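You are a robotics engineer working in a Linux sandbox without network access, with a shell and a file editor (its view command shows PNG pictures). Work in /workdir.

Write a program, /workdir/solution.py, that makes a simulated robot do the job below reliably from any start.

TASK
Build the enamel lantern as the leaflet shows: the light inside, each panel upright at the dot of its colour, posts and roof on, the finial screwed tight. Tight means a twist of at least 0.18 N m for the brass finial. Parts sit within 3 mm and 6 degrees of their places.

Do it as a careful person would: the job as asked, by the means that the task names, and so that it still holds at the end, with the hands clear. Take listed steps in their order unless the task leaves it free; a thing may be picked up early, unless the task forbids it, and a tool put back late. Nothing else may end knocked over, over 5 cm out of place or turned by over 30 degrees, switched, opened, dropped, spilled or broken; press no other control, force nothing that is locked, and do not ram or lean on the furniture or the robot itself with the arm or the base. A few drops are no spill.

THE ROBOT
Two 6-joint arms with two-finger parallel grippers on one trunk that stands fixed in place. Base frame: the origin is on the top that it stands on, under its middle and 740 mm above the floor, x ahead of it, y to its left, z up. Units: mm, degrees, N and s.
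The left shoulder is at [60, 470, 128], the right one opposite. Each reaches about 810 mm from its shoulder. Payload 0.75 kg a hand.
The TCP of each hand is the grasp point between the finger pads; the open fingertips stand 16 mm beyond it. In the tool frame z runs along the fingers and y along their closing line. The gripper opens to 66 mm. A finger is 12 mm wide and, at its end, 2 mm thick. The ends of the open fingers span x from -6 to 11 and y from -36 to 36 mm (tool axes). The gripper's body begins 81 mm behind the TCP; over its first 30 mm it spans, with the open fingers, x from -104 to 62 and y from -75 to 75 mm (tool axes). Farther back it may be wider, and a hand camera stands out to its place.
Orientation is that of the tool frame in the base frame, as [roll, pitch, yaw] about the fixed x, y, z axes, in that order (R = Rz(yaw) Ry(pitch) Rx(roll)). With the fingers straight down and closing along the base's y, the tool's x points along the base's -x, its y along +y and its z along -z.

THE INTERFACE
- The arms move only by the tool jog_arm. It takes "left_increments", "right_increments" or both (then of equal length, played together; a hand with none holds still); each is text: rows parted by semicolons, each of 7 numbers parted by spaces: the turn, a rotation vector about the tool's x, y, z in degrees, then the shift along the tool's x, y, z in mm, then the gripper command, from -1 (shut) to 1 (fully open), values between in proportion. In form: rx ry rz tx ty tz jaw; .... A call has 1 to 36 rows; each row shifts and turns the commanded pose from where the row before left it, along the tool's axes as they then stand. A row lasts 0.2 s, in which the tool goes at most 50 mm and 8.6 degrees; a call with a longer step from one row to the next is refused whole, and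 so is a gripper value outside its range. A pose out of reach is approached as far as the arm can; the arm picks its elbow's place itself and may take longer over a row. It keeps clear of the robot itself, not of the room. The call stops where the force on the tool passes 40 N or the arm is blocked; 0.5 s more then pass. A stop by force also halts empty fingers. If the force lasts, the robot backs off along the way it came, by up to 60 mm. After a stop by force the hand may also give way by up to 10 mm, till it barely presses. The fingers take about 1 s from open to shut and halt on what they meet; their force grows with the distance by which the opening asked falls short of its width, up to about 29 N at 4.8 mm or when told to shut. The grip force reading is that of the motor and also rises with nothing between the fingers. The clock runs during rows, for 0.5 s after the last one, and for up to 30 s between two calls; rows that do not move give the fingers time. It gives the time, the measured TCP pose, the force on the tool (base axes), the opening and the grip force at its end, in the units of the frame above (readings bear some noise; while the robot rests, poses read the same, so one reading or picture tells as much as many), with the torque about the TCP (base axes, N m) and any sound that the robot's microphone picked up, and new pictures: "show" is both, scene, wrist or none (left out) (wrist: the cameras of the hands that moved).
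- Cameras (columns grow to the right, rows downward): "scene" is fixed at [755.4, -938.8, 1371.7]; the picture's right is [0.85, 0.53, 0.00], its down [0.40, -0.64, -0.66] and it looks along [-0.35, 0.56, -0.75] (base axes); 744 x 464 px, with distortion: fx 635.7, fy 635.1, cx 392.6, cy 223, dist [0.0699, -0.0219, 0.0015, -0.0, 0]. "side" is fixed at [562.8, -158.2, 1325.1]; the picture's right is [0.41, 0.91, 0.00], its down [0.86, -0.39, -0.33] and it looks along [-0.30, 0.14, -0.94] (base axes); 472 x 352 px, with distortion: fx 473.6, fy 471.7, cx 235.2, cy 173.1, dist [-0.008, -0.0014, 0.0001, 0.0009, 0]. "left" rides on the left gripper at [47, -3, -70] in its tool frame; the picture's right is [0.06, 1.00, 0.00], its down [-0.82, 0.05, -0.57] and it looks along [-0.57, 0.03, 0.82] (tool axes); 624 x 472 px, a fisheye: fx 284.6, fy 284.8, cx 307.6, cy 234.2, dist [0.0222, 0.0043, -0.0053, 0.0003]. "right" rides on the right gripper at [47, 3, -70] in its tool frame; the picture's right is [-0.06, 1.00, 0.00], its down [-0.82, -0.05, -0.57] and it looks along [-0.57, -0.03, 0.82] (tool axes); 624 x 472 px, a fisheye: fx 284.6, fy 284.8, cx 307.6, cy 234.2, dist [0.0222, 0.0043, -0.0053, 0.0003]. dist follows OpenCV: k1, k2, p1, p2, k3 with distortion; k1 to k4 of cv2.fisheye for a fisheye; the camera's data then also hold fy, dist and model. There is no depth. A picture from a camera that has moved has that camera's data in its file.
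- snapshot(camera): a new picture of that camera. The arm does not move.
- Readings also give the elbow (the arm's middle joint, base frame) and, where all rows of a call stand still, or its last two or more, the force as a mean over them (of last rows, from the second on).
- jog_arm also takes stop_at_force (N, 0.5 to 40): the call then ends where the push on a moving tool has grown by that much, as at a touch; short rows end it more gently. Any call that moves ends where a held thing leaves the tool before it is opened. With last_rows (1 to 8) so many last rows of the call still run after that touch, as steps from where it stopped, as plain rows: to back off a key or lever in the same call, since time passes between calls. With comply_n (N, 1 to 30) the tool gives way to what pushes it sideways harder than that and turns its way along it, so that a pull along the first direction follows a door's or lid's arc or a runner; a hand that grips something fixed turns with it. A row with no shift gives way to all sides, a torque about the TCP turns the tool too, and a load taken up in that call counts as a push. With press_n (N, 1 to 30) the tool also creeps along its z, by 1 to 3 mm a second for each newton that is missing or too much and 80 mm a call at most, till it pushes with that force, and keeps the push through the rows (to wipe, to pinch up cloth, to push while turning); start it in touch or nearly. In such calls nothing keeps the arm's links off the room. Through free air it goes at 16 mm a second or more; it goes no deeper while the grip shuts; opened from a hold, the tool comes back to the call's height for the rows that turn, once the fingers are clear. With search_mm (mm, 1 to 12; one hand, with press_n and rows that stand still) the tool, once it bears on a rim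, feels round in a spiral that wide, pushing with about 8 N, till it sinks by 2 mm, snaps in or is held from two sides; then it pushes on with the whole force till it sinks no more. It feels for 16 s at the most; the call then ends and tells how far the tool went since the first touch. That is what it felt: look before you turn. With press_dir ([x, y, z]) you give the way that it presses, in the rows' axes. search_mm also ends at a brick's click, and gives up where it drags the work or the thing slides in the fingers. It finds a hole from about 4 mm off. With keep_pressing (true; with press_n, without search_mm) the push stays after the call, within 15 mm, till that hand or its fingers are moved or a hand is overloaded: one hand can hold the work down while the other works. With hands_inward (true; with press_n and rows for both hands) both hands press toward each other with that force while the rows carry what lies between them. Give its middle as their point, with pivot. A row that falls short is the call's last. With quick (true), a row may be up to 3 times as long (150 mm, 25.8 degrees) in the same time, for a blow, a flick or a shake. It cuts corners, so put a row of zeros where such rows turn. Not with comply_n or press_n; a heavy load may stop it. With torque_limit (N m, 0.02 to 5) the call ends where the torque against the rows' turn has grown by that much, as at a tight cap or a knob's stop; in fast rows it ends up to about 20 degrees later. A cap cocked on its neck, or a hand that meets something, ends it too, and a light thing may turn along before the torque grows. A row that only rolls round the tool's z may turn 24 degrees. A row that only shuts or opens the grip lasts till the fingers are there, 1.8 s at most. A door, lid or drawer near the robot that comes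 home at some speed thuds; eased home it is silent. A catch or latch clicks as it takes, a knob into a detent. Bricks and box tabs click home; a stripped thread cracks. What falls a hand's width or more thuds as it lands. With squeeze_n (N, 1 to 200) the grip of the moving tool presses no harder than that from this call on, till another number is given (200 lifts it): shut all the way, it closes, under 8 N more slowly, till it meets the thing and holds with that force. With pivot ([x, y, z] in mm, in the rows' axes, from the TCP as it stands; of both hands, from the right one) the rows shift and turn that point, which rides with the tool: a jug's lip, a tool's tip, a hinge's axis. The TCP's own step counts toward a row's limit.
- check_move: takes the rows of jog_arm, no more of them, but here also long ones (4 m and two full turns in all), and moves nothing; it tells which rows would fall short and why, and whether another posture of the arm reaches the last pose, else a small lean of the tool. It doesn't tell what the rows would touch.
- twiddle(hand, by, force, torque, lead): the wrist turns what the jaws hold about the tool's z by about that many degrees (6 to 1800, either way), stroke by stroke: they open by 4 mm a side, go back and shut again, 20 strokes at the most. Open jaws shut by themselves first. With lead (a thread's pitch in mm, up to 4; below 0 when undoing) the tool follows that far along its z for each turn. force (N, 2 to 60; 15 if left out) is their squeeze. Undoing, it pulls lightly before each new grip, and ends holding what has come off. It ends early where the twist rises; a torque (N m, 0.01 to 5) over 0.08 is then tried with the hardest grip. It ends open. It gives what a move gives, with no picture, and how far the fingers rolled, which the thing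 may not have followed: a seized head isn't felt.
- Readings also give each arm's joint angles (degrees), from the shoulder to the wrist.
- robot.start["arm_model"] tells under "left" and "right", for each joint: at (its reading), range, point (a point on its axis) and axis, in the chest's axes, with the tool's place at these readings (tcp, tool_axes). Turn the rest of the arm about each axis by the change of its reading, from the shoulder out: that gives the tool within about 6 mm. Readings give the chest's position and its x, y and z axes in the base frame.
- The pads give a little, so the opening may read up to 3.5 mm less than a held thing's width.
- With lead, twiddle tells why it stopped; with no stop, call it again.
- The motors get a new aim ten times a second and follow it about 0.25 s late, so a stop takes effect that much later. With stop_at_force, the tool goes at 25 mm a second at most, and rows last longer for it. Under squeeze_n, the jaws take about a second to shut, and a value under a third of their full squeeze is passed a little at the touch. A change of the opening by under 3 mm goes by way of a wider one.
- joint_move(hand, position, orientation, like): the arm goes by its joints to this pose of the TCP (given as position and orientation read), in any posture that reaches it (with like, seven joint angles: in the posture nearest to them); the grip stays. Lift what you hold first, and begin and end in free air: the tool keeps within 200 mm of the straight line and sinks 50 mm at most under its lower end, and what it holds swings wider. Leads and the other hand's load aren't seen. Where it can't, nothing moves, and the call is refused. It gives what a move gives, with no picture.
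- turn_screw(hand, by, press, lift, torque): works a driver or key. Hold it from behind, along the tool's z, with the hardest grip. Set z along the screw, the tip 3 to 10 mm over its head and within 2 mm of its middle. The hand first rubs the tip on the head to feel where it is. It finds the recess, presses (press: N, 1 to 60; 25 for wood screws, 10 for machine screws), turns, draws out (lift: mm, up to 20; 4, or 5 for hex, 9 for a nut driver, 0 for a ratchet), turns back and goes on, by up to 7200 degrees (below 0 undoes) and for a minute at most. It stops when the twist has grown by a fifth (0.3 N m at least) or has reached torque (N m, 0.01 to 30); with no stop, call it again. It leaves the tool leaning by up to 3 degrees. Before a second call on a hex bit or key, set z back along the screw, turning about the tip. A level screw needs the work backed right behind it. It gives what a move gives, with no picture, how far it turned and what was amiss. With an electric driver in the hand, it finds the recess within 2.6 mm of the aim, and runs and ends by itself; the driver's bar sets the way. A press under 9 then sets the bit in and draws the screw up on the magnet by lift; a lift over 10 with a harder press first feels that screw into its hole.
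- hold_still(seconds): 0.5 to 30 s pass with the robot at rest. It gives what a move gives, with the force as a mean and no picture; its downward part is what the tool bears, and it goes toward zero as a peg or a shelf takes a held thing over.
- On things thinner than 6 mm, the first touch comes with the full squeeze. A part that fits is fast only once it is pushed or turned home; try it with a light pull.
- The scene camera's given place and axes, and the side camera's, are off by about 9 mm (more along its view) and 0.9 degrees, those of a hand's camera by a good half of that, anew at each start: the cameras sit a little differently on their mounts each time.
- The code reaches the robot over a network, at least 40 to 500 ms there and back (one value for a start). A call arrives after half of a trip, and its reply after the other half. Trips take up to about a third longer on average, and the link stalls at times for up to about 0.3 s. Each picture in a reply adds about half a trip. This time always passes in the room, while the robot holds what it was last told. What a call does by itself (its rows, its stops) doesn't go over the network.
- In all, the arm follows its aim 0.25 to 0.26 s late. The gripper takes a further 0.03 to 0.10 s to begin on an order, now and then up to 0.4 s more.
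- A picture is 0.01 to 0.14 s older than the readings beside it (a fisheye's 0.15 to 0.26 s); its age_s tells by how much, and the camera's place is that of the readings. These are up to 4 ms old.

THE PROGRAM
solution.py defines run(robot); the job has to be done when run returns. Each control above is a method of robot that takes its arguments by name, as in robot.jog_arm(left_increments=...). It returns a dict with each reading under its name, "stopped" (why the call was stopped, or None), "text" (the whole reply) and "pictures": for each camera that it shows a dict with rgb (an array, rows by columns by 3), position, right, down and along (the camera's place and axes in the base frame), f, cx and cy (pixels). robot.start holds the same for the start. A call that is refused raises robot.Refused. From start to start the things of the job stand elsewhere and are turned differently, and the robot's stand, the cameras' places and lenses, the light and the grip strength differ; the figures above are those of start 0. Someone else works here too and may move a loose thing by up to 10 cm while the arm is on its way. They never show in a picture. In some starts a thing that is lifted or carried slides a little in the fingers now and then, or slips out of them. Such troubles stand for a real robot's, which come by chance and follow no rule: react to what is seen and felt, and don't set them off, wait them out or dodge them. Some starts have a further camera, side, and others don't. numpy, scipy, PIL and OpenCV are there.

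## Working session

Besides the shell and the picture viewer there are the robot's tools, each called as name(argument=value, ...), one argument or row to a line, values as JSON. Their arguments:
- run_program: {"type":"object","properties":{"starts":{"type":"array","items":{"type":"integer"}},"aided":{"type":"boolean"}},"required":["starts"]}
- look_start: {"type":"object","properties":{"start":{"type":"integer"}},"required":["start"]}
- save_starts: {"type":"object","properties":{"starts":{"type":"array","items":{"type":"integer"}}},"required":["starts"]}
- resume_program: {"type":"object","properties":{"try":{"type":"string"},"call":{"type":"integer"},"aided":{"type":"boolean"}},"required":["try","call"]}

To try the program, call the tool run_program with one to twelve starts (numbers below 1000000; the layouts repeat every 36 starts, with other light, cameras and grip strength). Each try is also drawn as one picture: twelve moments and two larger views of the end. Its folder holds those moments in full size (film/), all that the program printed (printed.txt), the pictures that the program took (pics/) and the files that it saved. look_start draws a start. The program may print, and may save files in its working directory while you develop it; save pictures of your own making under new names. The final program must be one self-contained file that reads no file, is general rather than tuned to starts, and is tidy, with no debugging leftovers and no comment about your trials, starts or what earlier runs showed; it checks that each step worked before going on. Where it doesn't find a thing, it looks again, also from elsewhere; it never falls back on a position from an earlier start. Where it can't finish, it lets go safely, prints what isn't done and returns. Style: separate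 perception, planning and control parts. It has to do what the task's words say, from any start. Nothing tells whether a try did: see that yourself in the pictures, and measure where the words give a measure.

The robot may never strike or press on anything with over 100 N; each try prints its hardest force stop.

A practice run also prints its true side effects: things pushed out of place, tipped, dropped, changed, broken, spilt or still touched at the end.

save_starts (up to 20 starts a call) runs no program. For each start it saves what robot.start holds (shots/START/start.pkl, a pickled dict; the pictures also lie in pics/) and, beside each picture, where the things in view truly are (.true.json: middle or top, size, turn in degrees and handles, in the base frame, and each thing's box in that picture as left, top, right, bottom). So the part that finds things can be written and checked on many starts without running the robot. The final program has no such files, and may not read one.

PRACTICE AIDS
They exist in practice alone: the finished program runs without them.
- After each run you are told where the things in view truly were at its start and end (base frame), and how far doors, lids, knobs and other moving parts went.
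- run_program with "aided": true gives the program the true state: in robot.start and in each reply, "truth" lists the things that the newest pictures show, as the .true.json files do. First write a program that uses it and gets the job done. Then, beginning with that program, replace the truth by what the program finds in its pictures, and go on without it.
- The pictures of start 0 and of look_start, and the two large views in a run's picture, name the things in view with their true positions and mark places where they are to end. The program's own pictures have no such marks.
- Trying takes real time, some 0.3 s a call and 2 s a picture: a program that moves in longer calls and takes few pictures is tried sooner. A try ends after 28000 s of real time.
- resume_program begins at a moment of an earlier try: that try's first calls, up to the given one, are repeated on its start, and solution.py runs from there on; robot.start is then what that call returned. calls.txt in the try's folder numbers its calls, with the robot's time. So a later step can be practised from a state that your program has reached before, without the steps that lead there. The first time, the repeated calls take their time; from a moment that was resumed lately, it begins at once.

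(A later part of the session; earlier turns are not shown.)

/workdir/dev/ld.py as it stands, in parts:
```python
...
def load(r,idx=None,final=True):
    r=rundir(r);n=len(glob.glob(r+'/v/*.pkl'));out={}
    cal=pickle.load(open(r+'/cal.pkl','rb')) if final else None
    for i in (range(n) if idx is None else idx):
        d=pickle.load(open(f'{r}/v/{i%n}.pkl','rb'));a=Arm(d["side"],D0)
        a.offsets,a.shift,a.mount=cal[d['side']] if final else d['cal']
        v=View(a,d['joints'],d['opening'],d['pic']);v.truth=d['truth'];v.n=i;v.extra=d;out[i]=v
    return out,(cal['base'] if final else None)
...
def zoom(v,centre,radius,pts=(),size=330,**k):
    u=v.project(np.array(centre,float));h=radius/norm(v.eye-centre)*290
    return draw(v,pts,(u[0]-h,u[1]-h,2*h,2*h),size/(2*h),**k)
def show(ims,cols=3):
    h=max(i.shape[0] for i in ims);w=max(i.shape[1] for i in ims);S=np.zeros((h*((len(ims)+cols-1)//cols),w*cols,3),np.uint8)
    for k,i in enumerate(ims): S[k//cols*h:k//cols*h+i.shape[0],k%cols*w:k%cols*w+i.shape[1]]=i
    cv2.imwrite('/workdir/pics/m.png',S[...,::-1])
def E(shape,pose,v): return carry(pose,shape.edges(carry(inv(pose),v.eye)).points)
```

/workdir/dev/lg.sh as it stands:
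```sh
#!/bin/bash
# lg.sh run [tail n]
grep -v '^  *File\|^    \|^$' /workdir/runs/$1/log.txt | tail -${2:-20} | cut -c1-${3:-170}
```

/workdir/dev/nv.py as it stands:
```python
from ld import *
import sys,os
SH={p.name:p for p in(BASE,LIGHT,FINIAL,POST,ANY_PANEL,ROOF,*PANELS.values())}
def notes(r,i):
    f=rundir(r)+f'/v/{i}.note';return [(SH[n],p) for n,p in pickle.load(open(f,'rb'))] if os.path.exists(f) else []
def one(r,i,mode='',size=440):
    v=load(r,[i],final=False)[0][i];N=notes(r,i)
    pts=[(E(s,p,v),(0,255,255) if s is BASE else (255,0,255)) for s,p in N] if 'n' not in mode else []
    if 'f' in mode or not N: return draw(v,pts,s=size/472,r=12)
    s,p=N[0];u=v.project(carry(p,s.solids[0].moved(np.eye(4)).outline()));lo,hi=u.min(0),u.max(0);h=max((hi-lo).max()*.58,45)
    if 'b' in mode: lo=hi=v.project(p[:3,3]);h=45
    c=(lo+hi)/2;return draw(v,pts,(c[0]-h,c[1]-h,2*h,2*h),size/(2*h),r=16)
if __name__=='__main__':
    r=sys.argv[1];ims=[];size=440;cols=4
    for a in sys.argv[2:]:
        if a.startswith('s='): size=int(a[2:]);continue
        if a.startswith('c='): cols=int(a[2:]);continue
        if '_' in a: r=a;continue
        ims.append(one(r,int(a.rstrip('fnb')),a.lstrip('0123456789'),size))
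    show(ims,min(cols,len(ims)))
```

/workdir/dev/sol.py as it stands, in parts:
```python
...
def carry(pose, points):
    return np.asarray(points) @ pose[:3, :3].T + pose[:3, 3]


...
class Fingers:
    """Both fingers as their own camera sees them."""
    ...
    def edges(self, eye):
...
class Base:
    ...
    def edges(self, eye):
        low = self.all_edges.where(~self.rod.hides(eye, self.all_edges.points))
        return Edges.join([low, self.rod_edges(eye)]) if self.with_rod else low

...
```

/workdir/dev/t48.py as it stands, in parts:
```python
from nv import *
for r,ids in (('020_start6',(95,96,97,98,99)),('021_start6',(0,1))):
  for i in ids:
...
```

```bash
cd /workdir/dev && ./lg.sh 023_start6 52 190 | cut -d' ' -f2-
```

```text
t0 v-1] MARK
t1137 v-1] LEANS {10: 0, 260: 1, 310: 0, 200: -6, 80: 1}
t1148 v0] pick finial 0.7 0.57 [ 0.12  0.38 -0.02  0.2   3.21 -0.67]
t1152 v0]   at grasp [-0.03  0.06 -0.08  1.25  0.69 -0.85]
t1161 v1]   held 25.4 0.23 -0.08 [ 0.05 -0.   19.33] [-0.05 -0.03 -0.69]
t1161 v1]  insert finial [ 70.48  26.82  58.7   -1.22  95.94 101.61] 0.06
t1166 v2]   held 25.4 0.2 -0.18 [ 0.06 -0.01 19.31] [0.02 0.03 0.03]
t1166 v2]   base 0.73 140.55 [ 0.08  0.07 -5.69  1.1   0.29 -0.13]
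t1166 v2]    seen [ 8.19 -3.92 45.4 ]
t1172 v3]   held 25.4 0.21 -0.15 [ 0.1  -0.   19.84] [ 0.   -0.05 -0.53]
t1172 v3]   base 0.78 108.23 [-0.09  0.04  0.14 -0.14 -0.33 -0.01]
t1172 v3]    seen [-5.49  3.91 17.23]
t1178 v4]   held 25.4 0.18 -0.12 [ 0.02 -0.07 19.85] [-0.03 -0.08 -0.01]
t1178 v4]   base 0.77 115.34 [ 0.05 -0.1  -0.02  0.01 -0.17  0.24]
t1178 v4]    seen [ 0.92 -0.05 16.42]
t1185 v5]   held 25.4 0.17 -0.13 [-0.05 -0.09 19.81] [-0.03 -0.08  0.04]
t1185 v5]   base 0.79 114.65 [ 0.02  0.06 -0.1  -0.02  0.08 -0.17]
t1185 v5]    seen [ 0.97  0.19 17.17]
t1187 v5]    tried [ 0.7 -0.3  7.9] [4.4, -11.3, 4.6]
t1189 v6] touch [ 0.69 -0.19  7.91] 96 25.4 [4.0, -11.2, 2.4] [0.07, 0.02, 0.05] None [([222.0, 13.0, 94.0], -10.0, 0), ([225.0, 16.0, 207.0], 179.0, 1)]
t1191 v6] back [0.25 1.67 7.83] 159 25.4 [1.1, -2.2, -1.8] [-0.06, -0.06, -0.04] None 
t1194 v6] on [0.41 2.07 7.92] 0 25.4 [2.5, -4.1, 0.2] [0.03, -0.02, 0.1] None 
t1198 v7] on [0.58 0.77 7.83] -161 25.4 [2.1, -6.6, 2.6] [-0.02, 0.01, 0.09] None [([222.0, 13.0, 94.0], -10.0, 0), ([218.0, 17.0, 207.0], -78.0, 1)]
t1200 v7] open [-0.2   0.75  7.76] -161 33.0 [2.4, -9.5, 3.3] [0.08, -0.02, 0.05] thud 
t1206 v8] back [-0.18  2.15  6.34] 160 33.0 [0.8, -4.4, 0.5] [-0.05, -0.04, -0.05] None [([222.0, 13.0, 94.0], -10.0, 0), ([138.0, 195.0, 30.0], -150.0, 0)]
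t1207 v8] shut [2.79 1.96 6.41] 160 7.0 [-0.5, 3.0, -0.5] [-0.09, -0.05, -0.05] None 
t1208 v8] STOPPED stopped in row 4 (left hand): the held thing left the tool; the commanded pose is now the measured one
t1208 v8] TROUBLE the left arm stopped: stopped in row 4 (left hand): the held thing left the tool; the commanded pose is now the measured one
t1208 v8] END real 128 cpu 2
```

```bash
cd /workdir/dev && cat > t44.py <<'E'
from nv import *
ims=[]
for r,i in (('023_start6',1),('023_start6',2),('023_start6',6),('022_start6',1),('022_start6',2),('020_start6',96)):
    v=load(r,[i],final=False)[0][i];N=notes(r,i);s,p=N[0]
    F=Fingers(v.opening).edges(None).points
    print(r,i,(inv(v.tool)@p)[:3,3],v.opening)
    ims.append(zoom(v,carry(v.tool,[0,0,3]),26,[(E(s,p,v),(255,0,255)),(carry(v.tool,F),(0,255,255))],440,gamma=.5))
show(ims,3)
E
python3 t44.py
```

```text
023_start6 1 [ 0.05 -0.   19.33] 25.4
023_start6 2 [ 0.06 -0.01 19.31] 25.4
023_start6 6 [-0.05 -0.09 19.81] 25.4
022_start6 1 [-0.21 -0.01 19.96] 26.3
022_start6 2 [-5.31 -0.   26.05] 26.3
020_start6 96 [ 5.49 -0.01 23.48] 26.0
```

View /workdir/pics/m.png

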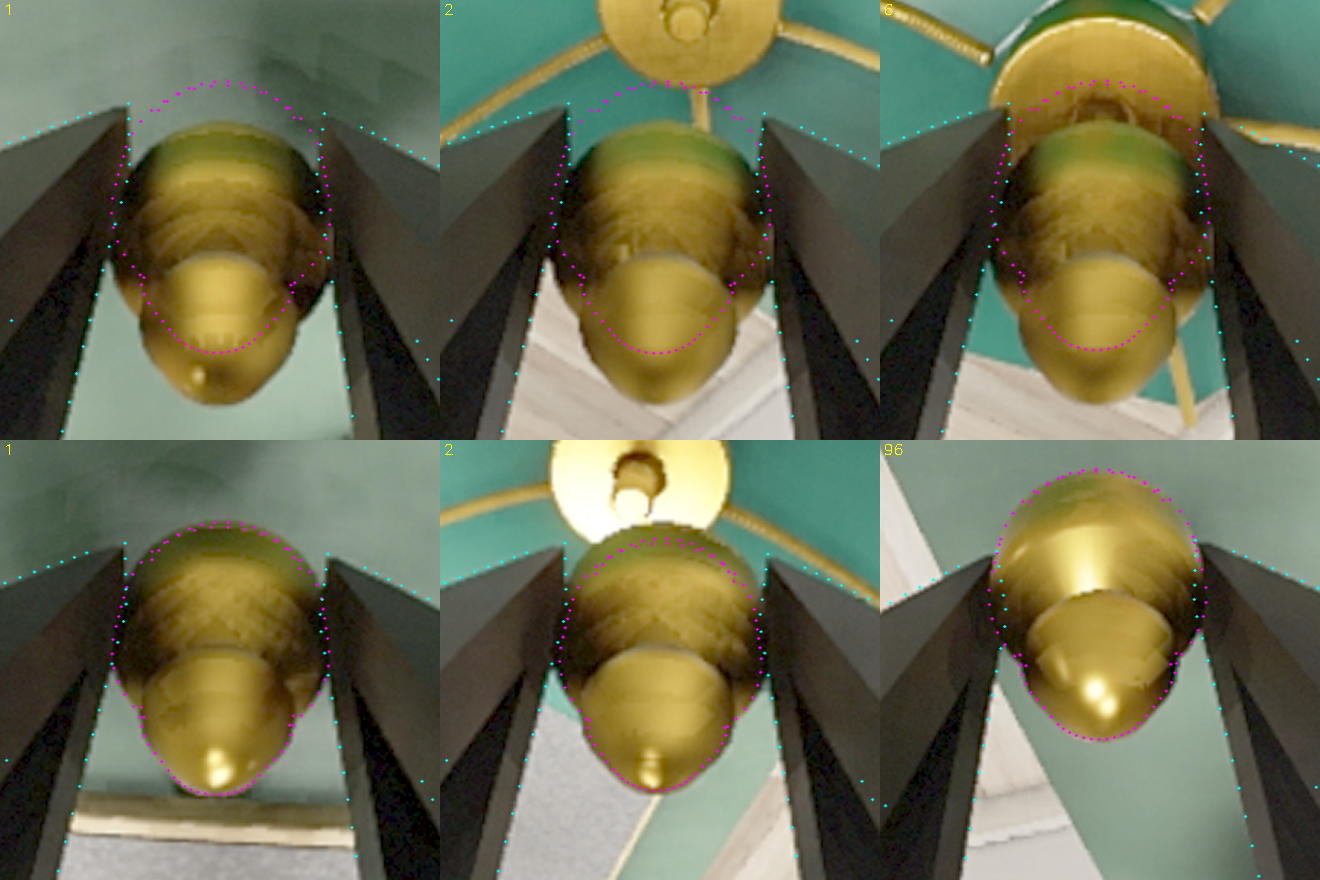

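```bash
cd /workdir; ls; wc -l src/*.py; cat src/10_geometry.py src/20_robot.py
```

```text
build.py
dev
pics
runs
shots
solution.py
src
start0
summ.py
summ2.py
  152 src/10_geometry.py
  114 src/20_robot.py
  122 src/30_kit.py
  240 src/35_parts.py
  473 src/40_perception.py
  309 src/50_planning.py
  125 src/60_control.py
  111 src/70_survey.py
  171 src/80_fitting.py
  102 src/90_job.py
 1919 total
"""Builds the enamel lantern with two arms, guided by their hand cameras.

The file has five parts: geometry, models (of the robot and of the kit), perception, planning and
control; the job at the end ties them together.  Units are mm, degrees, N and s.  A pose is a 4 x 4
matrix, and a twist is six numbers: a rotation vector, then a shift.
"""
import itertools
from collections import namedtuple
from dataclasses import dataclass

import cv2
import numpy as np
from numpy.linalg import inv, norm
from scipy.optimize import least_squares, linear_sum_assignment
from scipy.spatial.transform import Rotation


class Trouble(Exception):
    """A step did not work out; the text says what was seen or felt."""


# ----------------------------------------------------------------------------------------------
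# Geometry
# ----------------------------------------------------------------------------------------------

X, Y, Z = np.eye(3)


def turn(vector):
    """The rotation matrix of a rotation vector."""
    return cv2.Rodrigues(np.radians(np.asarray(vector, float)))[0]


def frame(rotation=np.eye(3), position=(0, 0, 0)):
    pose = np.eye(4)
    pose[:3, :3], pose[:3, 3] = rotation, position
    return pose


def motion(six):
    return frame(turn(six[:3]), six[3:])


def motions(sixes):
    poses = np.tile(np.eye(4), (len(sixes), 1, 1))
    poses[:, :3, :3], poses[:, :3, 3] = Rotation.from_rotvec(sixes[:, :3], degrees=True).as_matrix(), sixes[:, 3:]
    return poses


def twist(pose):
    return np.r_[Rotation.from_matrix(pose[:3, :3]).as_rotvec(degrees=True), pose[:3, 3]]


def spun(angle, axis=Z):
    return frame(turn(angle * axis))


def shifted(pose, offset):
    return frame(pose[:3, :3], pose[:3, 3] + offset)


def carry(pose, points):
    return np.asarray(points) @ pose[:3, :3].T + pose[:3, 3]


def carry_each(poses, points):
    return points @ poses[:, :3, :3].transpose(0, 2, 1) + poses[:, None, :3, 3]


def ramp(values, zero, one):
    return np.clip((values - zero) / (one - zero), 0, 1)


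def unit(vectors):
    return vectors / (norm(vectors, axis=-1, keepdims=True) + 1e-12)


def heading(angle):
    """Level unit vectors at these angles from the x axis."""
    angle = np.radians(angle)
    return np.stack([np.cos(angle), np.sin(angle), np.zeros_like(angle)], -1)


def bearing(vector):
    return np.degrees(np.arctan2(vector[1], vector[0]))


def angle_between(a, b):
    return np.degrees(np.arctan2(norm(np.cross(a, b)), np.dot(a, b)))


def wrapped(angle, period=360):
    return (angle + period / 2) % period - period / 2


def levelled(pose):
    """The pose with its z axis set upright by the least turn."""
    axis = pose[:3, 2]
    return frame(turn(unit(np.cross(axis, Z)) * angle_between(axis, Z)) @ pose[:3, :3], pose[:3, 3])


class Solid(namedtuple("Solid", "pose half rounding")):
    """A box about its pose whose upright edges are rounded, so that it can also be a cylinder."""

    @classmethod
    def box(cls, low, high):
        low, high = np.array(low, float), np.array(high, float)
        return cls(frame(position=(low + high) / 2), (high - low) / 2, 0)

    @classmethod
    def cylinder(cls, radius, bottom, top, at=(0, 0)):
        half = np.array([radius, radius, (top - bottom) / 2])
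        return cls(frame(position=(at[0], at[1], (top + bottom) / 2)), half, radius)

    def moved(self, pose):
        return Solid(pose @ self.pose, self.half, self.rounding)

    def local(self, points):
        return (points - self.pose[:3, 3]) @ self.pose[:3, :3]

    def distance(self, points):
        """How far the points lie outside; negative inside."""
        over = abs(self.local(points)) - self.half
        x, y, z = over[..., 0] + self.rounding, over[..., 1] + self.rounding, over[..., 2]
        side = (np.hypot(np.maximum(x, 0), np.maximum(y, 0)) + np.minimum(np.maximum(x, y), 0)
                - self.rounding)
        return np.hypot(np.maximum(side, 0), np.maximum(z, 0)) + np.minimum(np.maximum(side, z), 0)

    def hides(self, eye, points, margin=1.0):
        """Which points lie behind the solid, seen from the eye."""
        start = self.local(eye)
        rays = self.local(points) - start + 1e-9
        half = self.half + margin
        low, high = (-half - start) / rays, (half - start) / rays
        enter = np.maximum(np.minimum(low, high).max(1), 0)
        leave = np.minimum(np.maximum(low, high).min(1), 1 - 3 / norm(rays, axis=1))
        hidden = enter < leave
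        if self.rounding:
            nearest = np.clip(-(rays[:, :2] @ start[:2]) / (rays[:, :2] ** 2).sum(1), enter, leave)
            hidden &= norm(start[:2] + nearest[:, None] * rays[:, :2], axis=1) < half[0]
        return hidden

    def outline(self):
        """Points whose convex hull is the solid."""
        if self.rounding:
            ring = self.rounding * heading(np.arange(0, 360, 30))
            points = np.vstack([ring + self.half[2] * Z, ring - self.half[2] * Z])
        else:
            points = np.array(list(itertools.product((-1, 1), repeat=3))) * self.half
        return carry(self.pose, points)


# ----------------------------------------------------------------------------------------------
# Model of the robot
# ----------------------------------------------------------------------------------------------

UPPER_ARM = np.array([60.0, 0.0, 300.0])
FOREARM = 300.0
WRIST_TO_TCP = 199.5
FULL_OPENING = 66.0
PAD = np.array([4.5, 0.0, 12.0])  # where the fingers bear on a thing, in the tool frame

# The part of the joints' ranges that is used: off their stops, the stretched arm and the straight wrist.
JOINT_LOW = np.array([-120, -80, 30, -115, 20, -168])
JOINT_HIGH = np.array([120, 66, 165, 115, 121, 168])

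# One finger's corners in the tool frame; y counts outward from its pad.
FINGER = {"heel": (-23.28, 6.12, -45.05), "far tip": (-0.99, -0.13, 15.87),
          "near tip": (10.1, -0.05, 15.98), "nail": (9.35, 3.6, 12.47), "back": (18.05, 22.96, -31.24),
          "window 1": (9.99, 6.93, -43.3), "window 2": (6.21, 5.23, -24.27),
          "window 3": (-2.96, 7.63, -55.55), "window 4": (8.02, 7.43, -55.57)}


def tool_rotation(yaw, lean=0.0, roll=0.0):
    """Fingers down, the camera looking toward the yaw; leaning tips the fingers back toward it."""
    return turn(yaw * Z) @ np.diag([-1.0, 1.0, -1.0]) @ turn(lean * Y) @ turn(roll * X)


class Arm:
    """An arm's kinematics, with the errors of its readings and of its camera's mount."""

    def __init__(self, side, start):
        self.side = side
        self.sign = 1 if side == "right" else -1
        self.shoulder = np.array([60.0, -470.0 * self.sign, 128.0])
        self.offsets = np.zeros(6)
        self.shift = np.zeros(3)
        picture = start["pictures"][side]
        axes = Rotation.from_matrix(np.c_[picture["right"], picture["down"], picture["along"]])
        self.mount = inv(self.read_pose(start)) @ frame(axes.as_matrix(), picture["position"])

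    def read_pose(self, reply):
        rotation = Rotation.from_euler("xyz", reply[self.side + "_orientation"], degrees=True)
        return frame(rotation.as_matrix(), reply[self.side + "_position"])

    def links(self, joints):
        """The upper arm's corner, the elbow, the wrist and the tool's pose, by the drawing."""
        upper = turn(self.sign * joints[0] * Z) @ turn(joints[1] * Y)
        lower = upper @ turn(joints[2] * Y)
        tool = (lower @ turn(self.sign * joints[3] * Z) @ turn(joints[4] * Y)
                @ turn(self.sign * joints[5] * Z))
        elbow = self.shoulder + upper @ UPPER_ARM
        wrist = elbow + FOREARM * lower[:, 2]
        return self.shoulder + UPPER_ARM[2] * upper[:, 2], elbow, wrist, frame(tool, wrist + WRIST_TO_TCP * tool[:, 2])

    def drawn_pose(self, joints):
        return self.links(joints)[-1]

    def drawn_joints(self, pose):
        """The inverse of drawn_pose; beyond reach the arm comes out stretched."""
        wrist = pose[:3, 3] - WRIST_TO_TCP * pose[:3, 2] - self.shoulder
        upper = norm(UPPER_ARM)
        kink = np.arctan2(UPPER_ARM[0], UPPER_ARM[2])
        bend = np.arccos(np.clip((wrist @ wrist - upper ** 2 - FOREARM ** 2) / (2 * upper * FOREARM), -1, 1))
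        rise = (np.arctan2(norm(wrist[:2]), wrist[2]) - kink
                - np.arctan2(FOREARM * np.sin(bend), upper + FOREARM * np.cos(bend)))
        swing, rise, bend = bearing(wrist), np.degrees(rise), np.degrees(bend + kink)
        rest = (turn(swing * Z) @ turn((rise + bend) * Y)).T @ pose[:3, :3]
        return np.array([self.sign * swing, rise, bend, self.sign * bearing(rest[:, 2]),
                         np.degrees(np.arccos(np.clip(rest[2, 2], -1, 1))),
                         self.sign * bearing((-rest[2, 0], rest[2, 1]))])

    def pose(self, joints):
        """Where the tool truly is at these readings."""
        return shifted(self.drawn_pose(joints + self.offsets), self.shift)

    def joints(self, pose, spare=0.0):
        """The readings at which the tool truly has this pose; None where that is out of range."""
        joints = self.drawn_joints(shifted(pose, -self.shift)) - self.offsets
        joints[5] = wrapped(joints[5])
        if np.all(joints >= JOINT_LOW + spare) and np.all(joints <= JOINT_HIGH - spare):
            return joints
        return None


def ball_row(a, b, count):
    """Balls (x, y, z, radius) evenly from a to b."""
    return np.linspace(a, b, count)


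def finger_balls(opening):
    one = np.vstack([ball_row((0.2, 1.1, 14.8, 1.2), (-21, 10, -45, 4), 14),
                     ball_row((8.9, 1.1, 14.8, 1.2), (15, 10, -45, 4), 14),
                     ball_row((1, 2.5, 11, 1.5), (-14, 19, -32, 4), 8),
                     ball_row((8.2, 2.5, 11, 1.5), (14.5, 19, -32, 4), 8),
                     ball_row((-14, 20, -48, 14), (14, 20, -48, 14), 3),
                     ball_row((-14, 20, -68, 14), (14, 20, -68, 14), 3)]) + [0, opening / 2, 0, 0]
    return np.vstack([one, one * [1, -1, 1, 1]])


BODY_BALLS = np.vstack([
    *(ball_row((x, -66, -87, 10), (x, 66, -87, 10), 11) for x in (-8, 8)),  # the fingers' rail
    ball_row((51, 0, -82, 11), (20, 0, -86, 6), 4),  # the camera
    *(ball_row((-32, y, -95, 10), (-32, y, -125, 10), 3) for y in (-14, 14)),  # the motor
    *(ball_row((-103, y, -103, 9), (-70, y, -121, 11), 4) for y in (-14, 0, 14)),  # the box on its bracket
    *(ball_row((-112, y, -115, 9), (-45, y, -128, 9), 5) for y in (-14, 14)),
    ball_row((-5, 0, -125, 34), (-5, 0, -WRIST_TO_TCP, 42), 4)]) + [0, 0, 0, 3]

TABLE = Solid.box((-440, -650, -100), (375, 650, 0))
FIXTURES = [Solid.cylinder(24, 0, 900), Solid.cylinder(52, 0, 95),  # the trunk and its foot
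            *(Solid.cylinder(70, 0, 190, (60, y)) for y in (-470, 470)),  # the shoulders
            *(Solid.cylinder(112, 0, 22, (60, y)) for y in (-470, 470)),  # their feet
            Solid.box((-440, -230, 0), (-100, 230, 320)),  # the leaflet
            Solid.box((-500, 640, 0), (900, 700, 900)), Solid.box((-500, -900, 0), (-300, 700, 900))]  # walls
```

```bash
cd /workdir; cat src/30_kit.py src/35_parts.py
```

```text
# ----------------------------------------------------------------------------------------------
# Models of the kit
# ----------------------------------------------------------------------------------------------

class Edges(namedtuple("Edges", "points along outward tint")):
    """Samples of a thing's edges.  The mix of red, green and blue in tint falls off outward; the
    shorter the tint, the more any other change of colour counts too."""

    @classmethod
    def of(cls, points, along, outward, tint):
        return cls(*(np.broadcast_to(np.asarray(a, float), np.shape(points))
                     for a in (points, along, outward, tint)))

    @classmethod
    def line(cls, a, b, outward, tint, count):
        points = np.linspace(a, b, 2 * count + 1)[1::2]
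        return cls.of(points, unit(np.subtract(b, a)), outward, tint)

    @classmethod
    def circle(cls, centre, radius, tint, count, outward=1):
        spokes = heading(np.arange(count) * 360 / count)
        return cls.of(np.add(centre, radius * spokes), np.cross(Z, spokes), outward * spokes, tint)

    @classmethod
    def join(cls, pieces):
        return cls(*map(np.vstack, zip(*pieces)))

    def turned(self, rotation):
        return Edges(self.points @ rotation.T, self.along @ rotation.T, self.outward @ rotation.T, self.tint)

    def where(self, keep):
        return Edges(*(a[keep] for a in self))

    def drop(self, changes):
        """How much these changes of colour, one for each sample, look like the edge."""
        return (changes * self.tint).sum(-1) + np.maximum(1 - norm(self.tint, axis=1), 0) * norm(changes, axis=-1)


ANY = (0, 0, 0)
BRIGHT = (0.7, 0.7, 0)
DARK = (-0.58, -0.58, -0.58)
GOLDEN = (0.6, 0.35, -0.72)
GLOSSY = (0.2, 0.12, -0.24)
RED = (0.45, -0.45, 0)


class Fingers:
    """Both fingers as their own camera sees them."""

    def __init__(self, opening):
        self.corners = {name: np.add(at, opening / 2 * Y) for name, at in FINGER.items()}

    def edges(self, eye):
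        one = Edges.join([Edges.line(self.corners[a], self.corners[b], outward, DARK, count)
                          for a, b, outward, count in (("heel", "far tip", -Y, 18),
                                                       ("far tip", "near tip", Z - Y, 5),
                                                       ("nail", "back", X + Y, 18),
                                                       ("window 1", "window 2", -X, 6),
                                                       ("window 3", "window 4", Z, 6))])
        return Edges.join([one, one.turned(np.diag([1, -1, 1]))])

    def outlines(self):
        corners = [self.corners[name] for name in ("heel", "far tip", "near tip", "nail", "back")]
        inner = corners[1][1]
        corners += [(x, inner + y, z) for x, y, z in
                    ((27, 10, -42), (27, 34, -42), (22, 34, -70), (-20, 34, -75), (-26, 7, -75))]
        one = np.vstack([np.linspace(a, b, 8) for a, b in zip(corners, np.roll(corners, -1, 0))])
        return one, one * [1, -1, 1]


class Base:
    """The base, with its frame on the table and x toward a corner."""
    name = "base"
    PLATE, RAIL_TOP, PIN_TOP, ROD_TOP = 18.0, 29.0, 53.0, 187.0
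    SLOT, DOT, PIN = 57.15, 71.74, 66.0
    SIDES = np.arange(30, 390, 60)
    CORNERS = np.arange(0, 360, 60)
    plate = Solid.cylinder(92, 0, 18)
    rod = Solid.cylinder(4, 0, ROD_TOP)

    def __init__(self, with_rod=True):
        self.with_rod, self.middle = with_rod, self.RAIL_TOP * Z
        side = [Edges.circle((self.DOT, 0, self.PLATE), 5.35, ANY, 12),
                Edges.line((79.7, -40, self.PLATE), (79.7, 40, self.PLATE), X, ANY, 12)]
        side += [Edges.line((x, -20, self.RAIL_TOP), (x, 20, self.RAIL_TOP), way * X, BRIGHT, 10)
                 for x, way in ((50.77, -1), (53.56, 1), (60.74, -1), (63.56, 1))]
        corner = [Edges.circle((self.PIN, 0, self.RAIL_TOP), 8.04, BRIGHT, 20),
                  Edges.circle((self.PIN, 0, self.PIN_TOP), 2.15, BRIGHT, 8)]
        sector = Edges.join([Edges.join(side).turned(turn(30 * Z)), *corner])
        self.all_edges = Edges.join([sector.turned(turn(a * Z)) for a in self.CORNERS])
        self.pins = [Solid.cylinder(3.3, 0, self.PIN_TOP, at) for at in self.PIN * heading(self.CORNERS)]
        self.solids = [self.plate, Solid.cylinder(72, 0, self.RAIL_TOP), self.rod, *self.pins]
        self.marks = [("gleam", 1, self.hexagon((52.2, 62.1), self.RAIL_TOP)),
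                      ("gleam", -1, self.hexagon((42, 57.15, 70), self.RAIL_TOP)),
                      ("brass", 0.3, self.hexagon((52.2, 62.1), self.RAIL_TOP)),
                      ("grey", 0.3, self.hexagon((30, 42, 75), self.PLATE))]

    def slot(self, index):
        return spun(self.SIDES[index]) @ frame(position=(self.SLOT, 0, self.PLATE))

    def pin(self, index):
        return spun(self.CORNERS[index]) @ frame(position=(self.PIN, 0, self.RAIL_TOP))

    def dot(self, index):
        return carry(spun(self.SIDES[index]), rings((0, 2.5), (self.PLATE,), 4) + self.DOT * X)

    def hexagon(self, apothems, height):
        return np.array([turn(a * Z) @ (x, y, height) for a in self.SIDES for x in apothems
                         for y in np.linspace(-0.5 * x, 0.5 * x, 5)])

    def edges(self, eye):
        low = self.all_edges.where(~self.rod.hides(eye, self.all_edges.points))
        return Edges.join([low, self.rod_edges(eye)]) if self.with_rod else low

    def rod_edges(self, eye):
        across = unit(np.cross(Z, eye))
        cap = Edges.circle(self.ROD_TOP * Z, 3.1, ANY, 36)
        return Edges.join([cap.where(cap.outward @ eye < 0),
                           *(Edges.line(3.65 * side + 110 * Z, 3.65 * side + 184 * Z, side, GOLDEN, 18)
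                             for side in (across, -across))])


BASE = Base()
TRAY_TOP = 10.0


def rings(radii, heights, count=8):
    return np.array([r * spoke + z * Z for r in radii for z in heights
                     for spoke in heading(np.arange(count) * 360 / count + z)])


def grid(xs, ys, zs):
    return np.array(list(itertools.product(xs, ys, zs)), float)


def grip(height, lean, roll=0, yaw=0):
    """The tool's pose in a part's frame with the pads across its axis at this height."""
    rotation = tool_rotation(yaw, lean, roll)
    return frame(rotation, height * Z - rotation @ PAD)


def grips(height, leans):
    return [grip(height, lean) for lean in leans]


class Part:
    """A loose part.  Its frame lies in the middle of its bottom, with z up as it is to stand.

    marks are (colour, weight, points) that tell it from its surroundings, turns the angles about z
    that leave it the same, and slop the twist by which it may differ from one of its stances."""
    turns = range(0, 360, 15)
    aside, release = 0.0, -2.0
    picture, spare_grips = None, ()
    slop = (0.3, 0.3, 0.1, 4, 4, 1.5)
    give = (0.5, 8, 0.5, 3, 0.3, 4)
    leeway = (3.5, 3, 3)

    def __init__(self, solid):
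        self.solids, self.middle, self.height = [solid], solid.pose[:3, 3], 2 * solid.half[2]

    def standing(self, yaws=(0,)):
        return [shifted(spun(yaw), level * Z) for level in (0, TRAY_TOP) for yaw in yaws]

    def tipped(self, tilt, rise, step):
        """Stances with the axis tilted and the middle that high above the table or a tray."""
        return [shifted(spun(yaw) @ spun(tilt, Y), (level + rise) * Z) @ frame(position=-self.middle)
                for level in (0, TRAY_TOP) for yaw in range(0, 360, step)]


class Lathe(Part):
    """A round part.  profile runs up its outside as (radius, height); each of its bands is a
    circle on it as (radius, height, normal, outward, tint), the directions as (radial, axial)."""
    profile, tint, bands = (), ANY, ()

    def __init__(self):
        self.profile = np.array(self.profile, float)
        super().__init__(Solid.cylinder(self.profile[:, 0].max(), 0, self.profile[-1, 1]))
        self.runs = np.diff(self.profile, axis=0)
        self.normals = unit(self.runs[:, ::-1] * [1, -1])

    def edges(self, eye):
        spokes = heading(bearing(eye) + np.arange(0, 360, 9))

        def facing(normal, radius, height):
            return normal[0] * (spokes @ eye - radius) + normal[1] * (eye[2] - height) > 0

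        def circle(radius, height, outward, tint):
            return Edges.of(radius * spokes + height * Z, np.cross(Z, spokes),
                            outward[0] * spokes + outward[1] * Z, tint)

        pieces = []
        for k, (normal, corner) in enumerate(zip(self.normals, self.profile)):
            cosine = (normal @ corner - normal[1] * eye[2]) / (normal[0] * norm(eye[:2]) + 1e-9)
            if abs(cosine) < 1:
                for spoke in heading(bearing(eye) + np.degrees(np.arccos(cosine)) * np.array([-1, 1])):
                    a, b, outward = (r * spoke + z * Z for r, z in (corner, self.profile[k + 1], normal))
                    pieces.append(Edges.line(a, b, outward, self.tint, int(norm(b - a) / 3) + 1))
            before = self.normals[k - 1]
            if k and self.runs[k] @ before < 0:
                folds = facing(normal, *corner) != facing(before, *corner)
                pieces.append(circle(*corner, normal + before, self.tint).where(folds))
        outline = Edges.join(pieces)
        rays = outline.points[:, None] + np.arange(-30, 31, 2)[:, None] * unit(outline.points - eye)[:, None]
        depth = np.interp(rays[..., 2], *self.profile.T[::-1], 0, 0) - norm(rays[..., :2], axis=2)
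        return Edges.join([outline.where(depth.max(1) < 0.6), *(
            circle(radius, height, outward, tint).where(facing(normal, *(0.15 * norm(eye) * np.array(normal)
                                                                        + (radius, height))))
            for radius, height, normal, outward, tint in self.bands)])


class Light(Lathe):
    name, width, tint = "light", 39.0, BRIGHT
    entry = Base.ROD_TOP - Base.PLATE
    slop = (12, 12, 0.1, 4, 4, 4)
    profile = ((0, 0), (19.6, 0), (19.3, 32), (18, 34.3), (8.8, 37.6), (0, 37.61))
    bands = ((4.5, 37.6, (0, 1), (-1, 0), BRIGHT), (4.5, 0, (0, -1), (-1, 0), BRIGHT),
             (19.6, 8.2, (1, 0), (0, -1), (0.5, 0.3, -0.8)))

    def __init__(self):
        super().__init__()
        self.stances = self.standing() + self.tipped(26, 20, 60) + self.tipped(90, 19.6, 30)
        around = np.vstack([rings((27,), (0, 19, 36)), rings((14,), (-8, 45))])
        self.marks = [("cream", 0.7, rings((16,), (14, 22, 31))), ("cream", -0.6, around),
                      ("pale", 0.7, rings((17,), (2, 18, 31))), ("pale", -0.6, around)]
        self.balls = np.array([[0, 0, 19, 24.0]])
        self.grips = grips(25, (50, 55, 45, 0, -45, 90, -90))


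class Finial(Lathe):
    name, width, tint = "finial", 26.5, GOLDEN
    entry, give, leeway = 13.3, (0.2, 0.3, 0.2, 0.15, 0.1, 3), (2.5, 2.5, 1.7)
    slop = (12, 12, 0.1, 4, 4, 4)
    profile = ((0, 0), (11.2, 0), (11.2, 3), (13.25, 6.3), (13.25, 16), (11, 19.3), (6.2, 22.5), (8.4, 28.4),
               (5.2, 34.6), (1.4, 38.5), (0, 39))

    def __init__(self):
        super().__init__()
        self.stances = self.standing() + self.tipped(90, 13.25, 30)
        self.marks = [("brass", 1, np.vstack([rings((10,), (3, 10, 16)), rings((4,), (27, 32), 6)])),
                      ("brass", -0.8, np.vstack([rings((18,), (3, 16)), rings((13,), (25, 35)), rings((8,), (-6,))]))]
        self.balls = np.array([[0, 0, 11, 15.0], [0, 0, 30, 9]])
        self.grips = [frame(tool_rotation(0), 18.5 * Z)]
        self.spare_grips = grips(12, (0, 25, 42, -45, -52, -58))


class Post(Lathe):
    name, width, tint = "post", 16.0, RED
    entry, aside, release = Base.PIN_TOP - Base.RAIL_TOP, 14.0, 12.0
    give = (0.25, 0.4, 0.2, 1, 0.2, 4)
    profile = ((0, 0), (7.9, 0), (7.9, 104), (6.9, 105), (0, 105))
    bands = ((7.9, 5, (1, 0), (0, -1), (0, 1, 0)), (7.9, 14, (1, 0), (0, 1), (0, 1, 0)))

    def __init__(self):
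        super().__init__()
        self.stances = self.standing()
        self.marks = [("red", 1, rings((5,), (20, 45, 70, 90, 102), 4)),
                      ("red", -0.7, rings((13,), (20, 60, 100, 112), 6))]
        self.balls = ball_row((0, 0, 8, 8), (0, 0, 97, 8), 10)
        self.grips = grips(97, (-25, -35, -15, -45, 0))


class Panel(Part):
    """A panel, with x through its faces.  Its picture is painted from ellipses on a ground colour,
    each as (across, up, half width, half height, colour); tint tells the ground from the frame."""
    width, turns = 46.0, (0, 180)
    entry, release = Base.RAIL_TOP - Base.PLATE, 1.0
    slop = (0.2, 1, 5, 4, 4, 1.5)
    FACE = grid([3.15], np.r_[-21.6, np.linspace(-18, 18, 13), 21.6], np.linspace(3.5, 111.5, 28))

    def __init__(self, name="panel", tint=ANY, ground=None, ellipses=()):
        super().__init__(Solid.box((-3, -23, 0), (3, 23, 114)))
        self.name, self.tint = name, tint
        self.stances = self.standing(range(0, 180, 10))
        self.enamel = grid([0], np.linspace(-17, 17, 9), np.linspace(22, 104, 18))
        self.marks = [("enamel", 0.7, grid([0], (-18, -6, 6, 18), (25, 50, 75, 100))),
                      ("brass", 1, np.vstack([grid([0], range(-20, 21, 5), [113]),
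                                              grid([0], (-22, 22), (30, 60, 85, 105))])),
                      ("enamel", -0.8, np.vstack([grid([0], (-29, 29), (30, 60, 90, 110)),
                                                  grid((-10, 10), (-15, 0, 15), (115, 125))]))]
        self.balls = np.c_[grid([0], (-20, -7, 7, 20), np.linspace(3, 111, 9)), np.full(36, 3.5)]
        self.grips = grips(102, (0, 8, -10)) + grips(105, (0, 8, -10, 15, 40, 45, -20, -30))
        if ground:
            _, across, up = self.FACE.T
            paint = np.tile(np.array(ground, float), (len(up), 1))
            for y, z, wide, high, colour in ellipses:
                paint += ramp(np.hypot((across - y) / wide, (up - z) / high), 1.12, 0.88)[:, None] * (colour - paint)
            paint[(abs(across) > 20.2) | (abs(up - 58.1) > 51.1)] = 100, 78, 38
            self.picture = paint.reshape(15, 28, 3)

    def edges(self, eye):
        """At a grazing angle the brass frame mirrors its background, so only the enamel's edge counts."""
        half, axes = np.array([2.9, 23, 57]), np.eye(3)
        slant = abs(eye[0]) / norm(eye - self.middle)
        front = {(k, way): way * (eye - self.middle)[k] > half[k] for k in range(3) for way in (-1, 1)}
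        pieces = []
        for (i, a), (j, b) in itertools.combinations(front, 2):
            rim, top = front[i, a] != front[j, b], (j, b) == (2, 1)
            if i != j and (rim and (top or slant > 0.22 or front[1, -1] or front[1, 1]) or top and front[i, a]):
                outward, along = a * axes[i] + b * axes[j], axes[3 - i - j] * half
                at = self.middle + outward * half
                pieces.append(Edges.line(at - along, at + along, outward, GLOSSY if rim else ANY,
                                         int(norm(along) / 4) + 7))
        if slant > 0.06:
            face, side, end = [3.15 * np.sign(eye[0]), 0, 58.1], 20.2 * Y, 51.1 * Z
            pieces += [Edges.line(face + out - along, face + out + along, out, self.tint, int(norm(along) / 3) + 6)
                       for out, along in [(side, end), (-side, end), (-end, side), (end, side)][:3 + (slant > 0.22)]]
        return Edges.join(pieces)


class Roof(Part):
    """The roof, with x toward a corner."""
    name, width, turns = "roof", 34.0, range(0, 360, 60)
    SEAT = 127.7
    entry = 53.0
    slop = (1, 1, 4, 4, 4, 1.5)
    RIB = np.array([(90, 0, 12.8), (72, 0, 14.5), (54, 0, 18.8), (36, 0, 24.6), (22, 0, 31.7)])
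    hub = Solid.cylinder(17, 20, 46)

    def __init__(self):
        super().__init__(Solid.cylinder(90, 0, 16))
        self.solids += [Solid.cylinder(55, 0, 24), self.hub]
        self.height = 46.0
        self.stances = self.standing(range(0, 60, 4))
        ribs = np.vstack([self.RIB @ turn(a * Z).T for a in self.turns])
        faces = np.vstack([self.RIB * [0.8, 1, 1] @ turn((a + 30) * Z).T for a in self.turns])
        self.marks = [("teal", 1, faces), ("brass", 0.6, ribs), ("brass", 0.3, rings((11,), (46,))),
                      ("teal", -0.5, 88 * heading(Base.SIDES) + 10 * Z)]
        self.balls = np.c_[np.vstack([rings((84,), (8,), 24), rings((50,), (12,), 8)]), np.full(32, 8.0)]
        self.grips = [grip(41, lean, yaw=yaw) for lean in (0, 15, -15, 30, -30) for yaw in (30, 0)]

    def edges(self, eye):
        pieces = []
        for angle in self.turns:
            rib = self.RIB @ turn(angle * Z).T
            for a, b in zip(rib, rib[1:]):
                side = unit(np.cross(b - a, eye - a))
                if unit(eye - a) @ unit(np.cross(heading(angle + 90), b - a)) > 0.15:
                    pieces += [Edges.line(a + 1.3 * way, b + 1.3 * way, way, GOLDEN, 4) for way in (side, -side)]
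            if eye[2] > 0.4 * norm(eye):
                pieces.append(Edges.line((81.2, -40, 10), (81.2, 40, 10), X, ANY, 12).turned(turn((angle + 30) * Z)))
        top = [Edges.circle(46 * Z, 17, ANY, 30), Edges.circle(46 * Z, 4.65, BRIGHT, 12, -1)]
        if not pieces:
            return Edges.join(top)
        low = Edges.join(pieces)
        return Edges.join([low.where(~self.hub.hides(eye, low.points)), *top])


LIGHT, FINIAL, POST, ROOF, ANY_PANEL = Light(), Finial(), Post(), Roof(), Panel()
PINK, IVORY, NAVY, OCHRE = (143, 86, 78), (160, 142, 112), (43, 36, 52), (150, 120, 70)
PANELS = {
    "yellow": Panel("yellow panel", ANY, (146, 116, 25), [
        (0, 91.5, 12, 12, PINK), (0, 62, 8.8, 8.8, IVORY), (0, 33, 12, 12, PINK),
        (0, 91.5, 4.5, 4.5, OCHRE), (0, 62, 3.8, 3.8, OCHRE), (0, 33, 4.5, 4.5, OCHRE)]),
    "blue": Panel("blue panel", (-0.5, -0.35, 0.75), (20, 21, 66), [
        (0, 99.5, 6.4, 6.4, (112, 20, 12)), (-10.5, 55, 8, 7, IVORY), (11, 52, 8.5, 8.5, IVORY),
        (-0.5, 56, 3.5, 14, IVORY)]),
    "teal": Panel("teal panel", (-0.78, 0.15, 0.55), (26, 65, 64), [
        (-4, 93.5, 11.5, 9, NAVY), (8.5, 87, 6.5, 9, NAVY), (0.7, 63, 13, 8, (45, 60, 30)),
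        (-4, 35, 11.5, 9, NAVY), (8.5, 28.5, 6.5, 9, NAVY)]),
}
```

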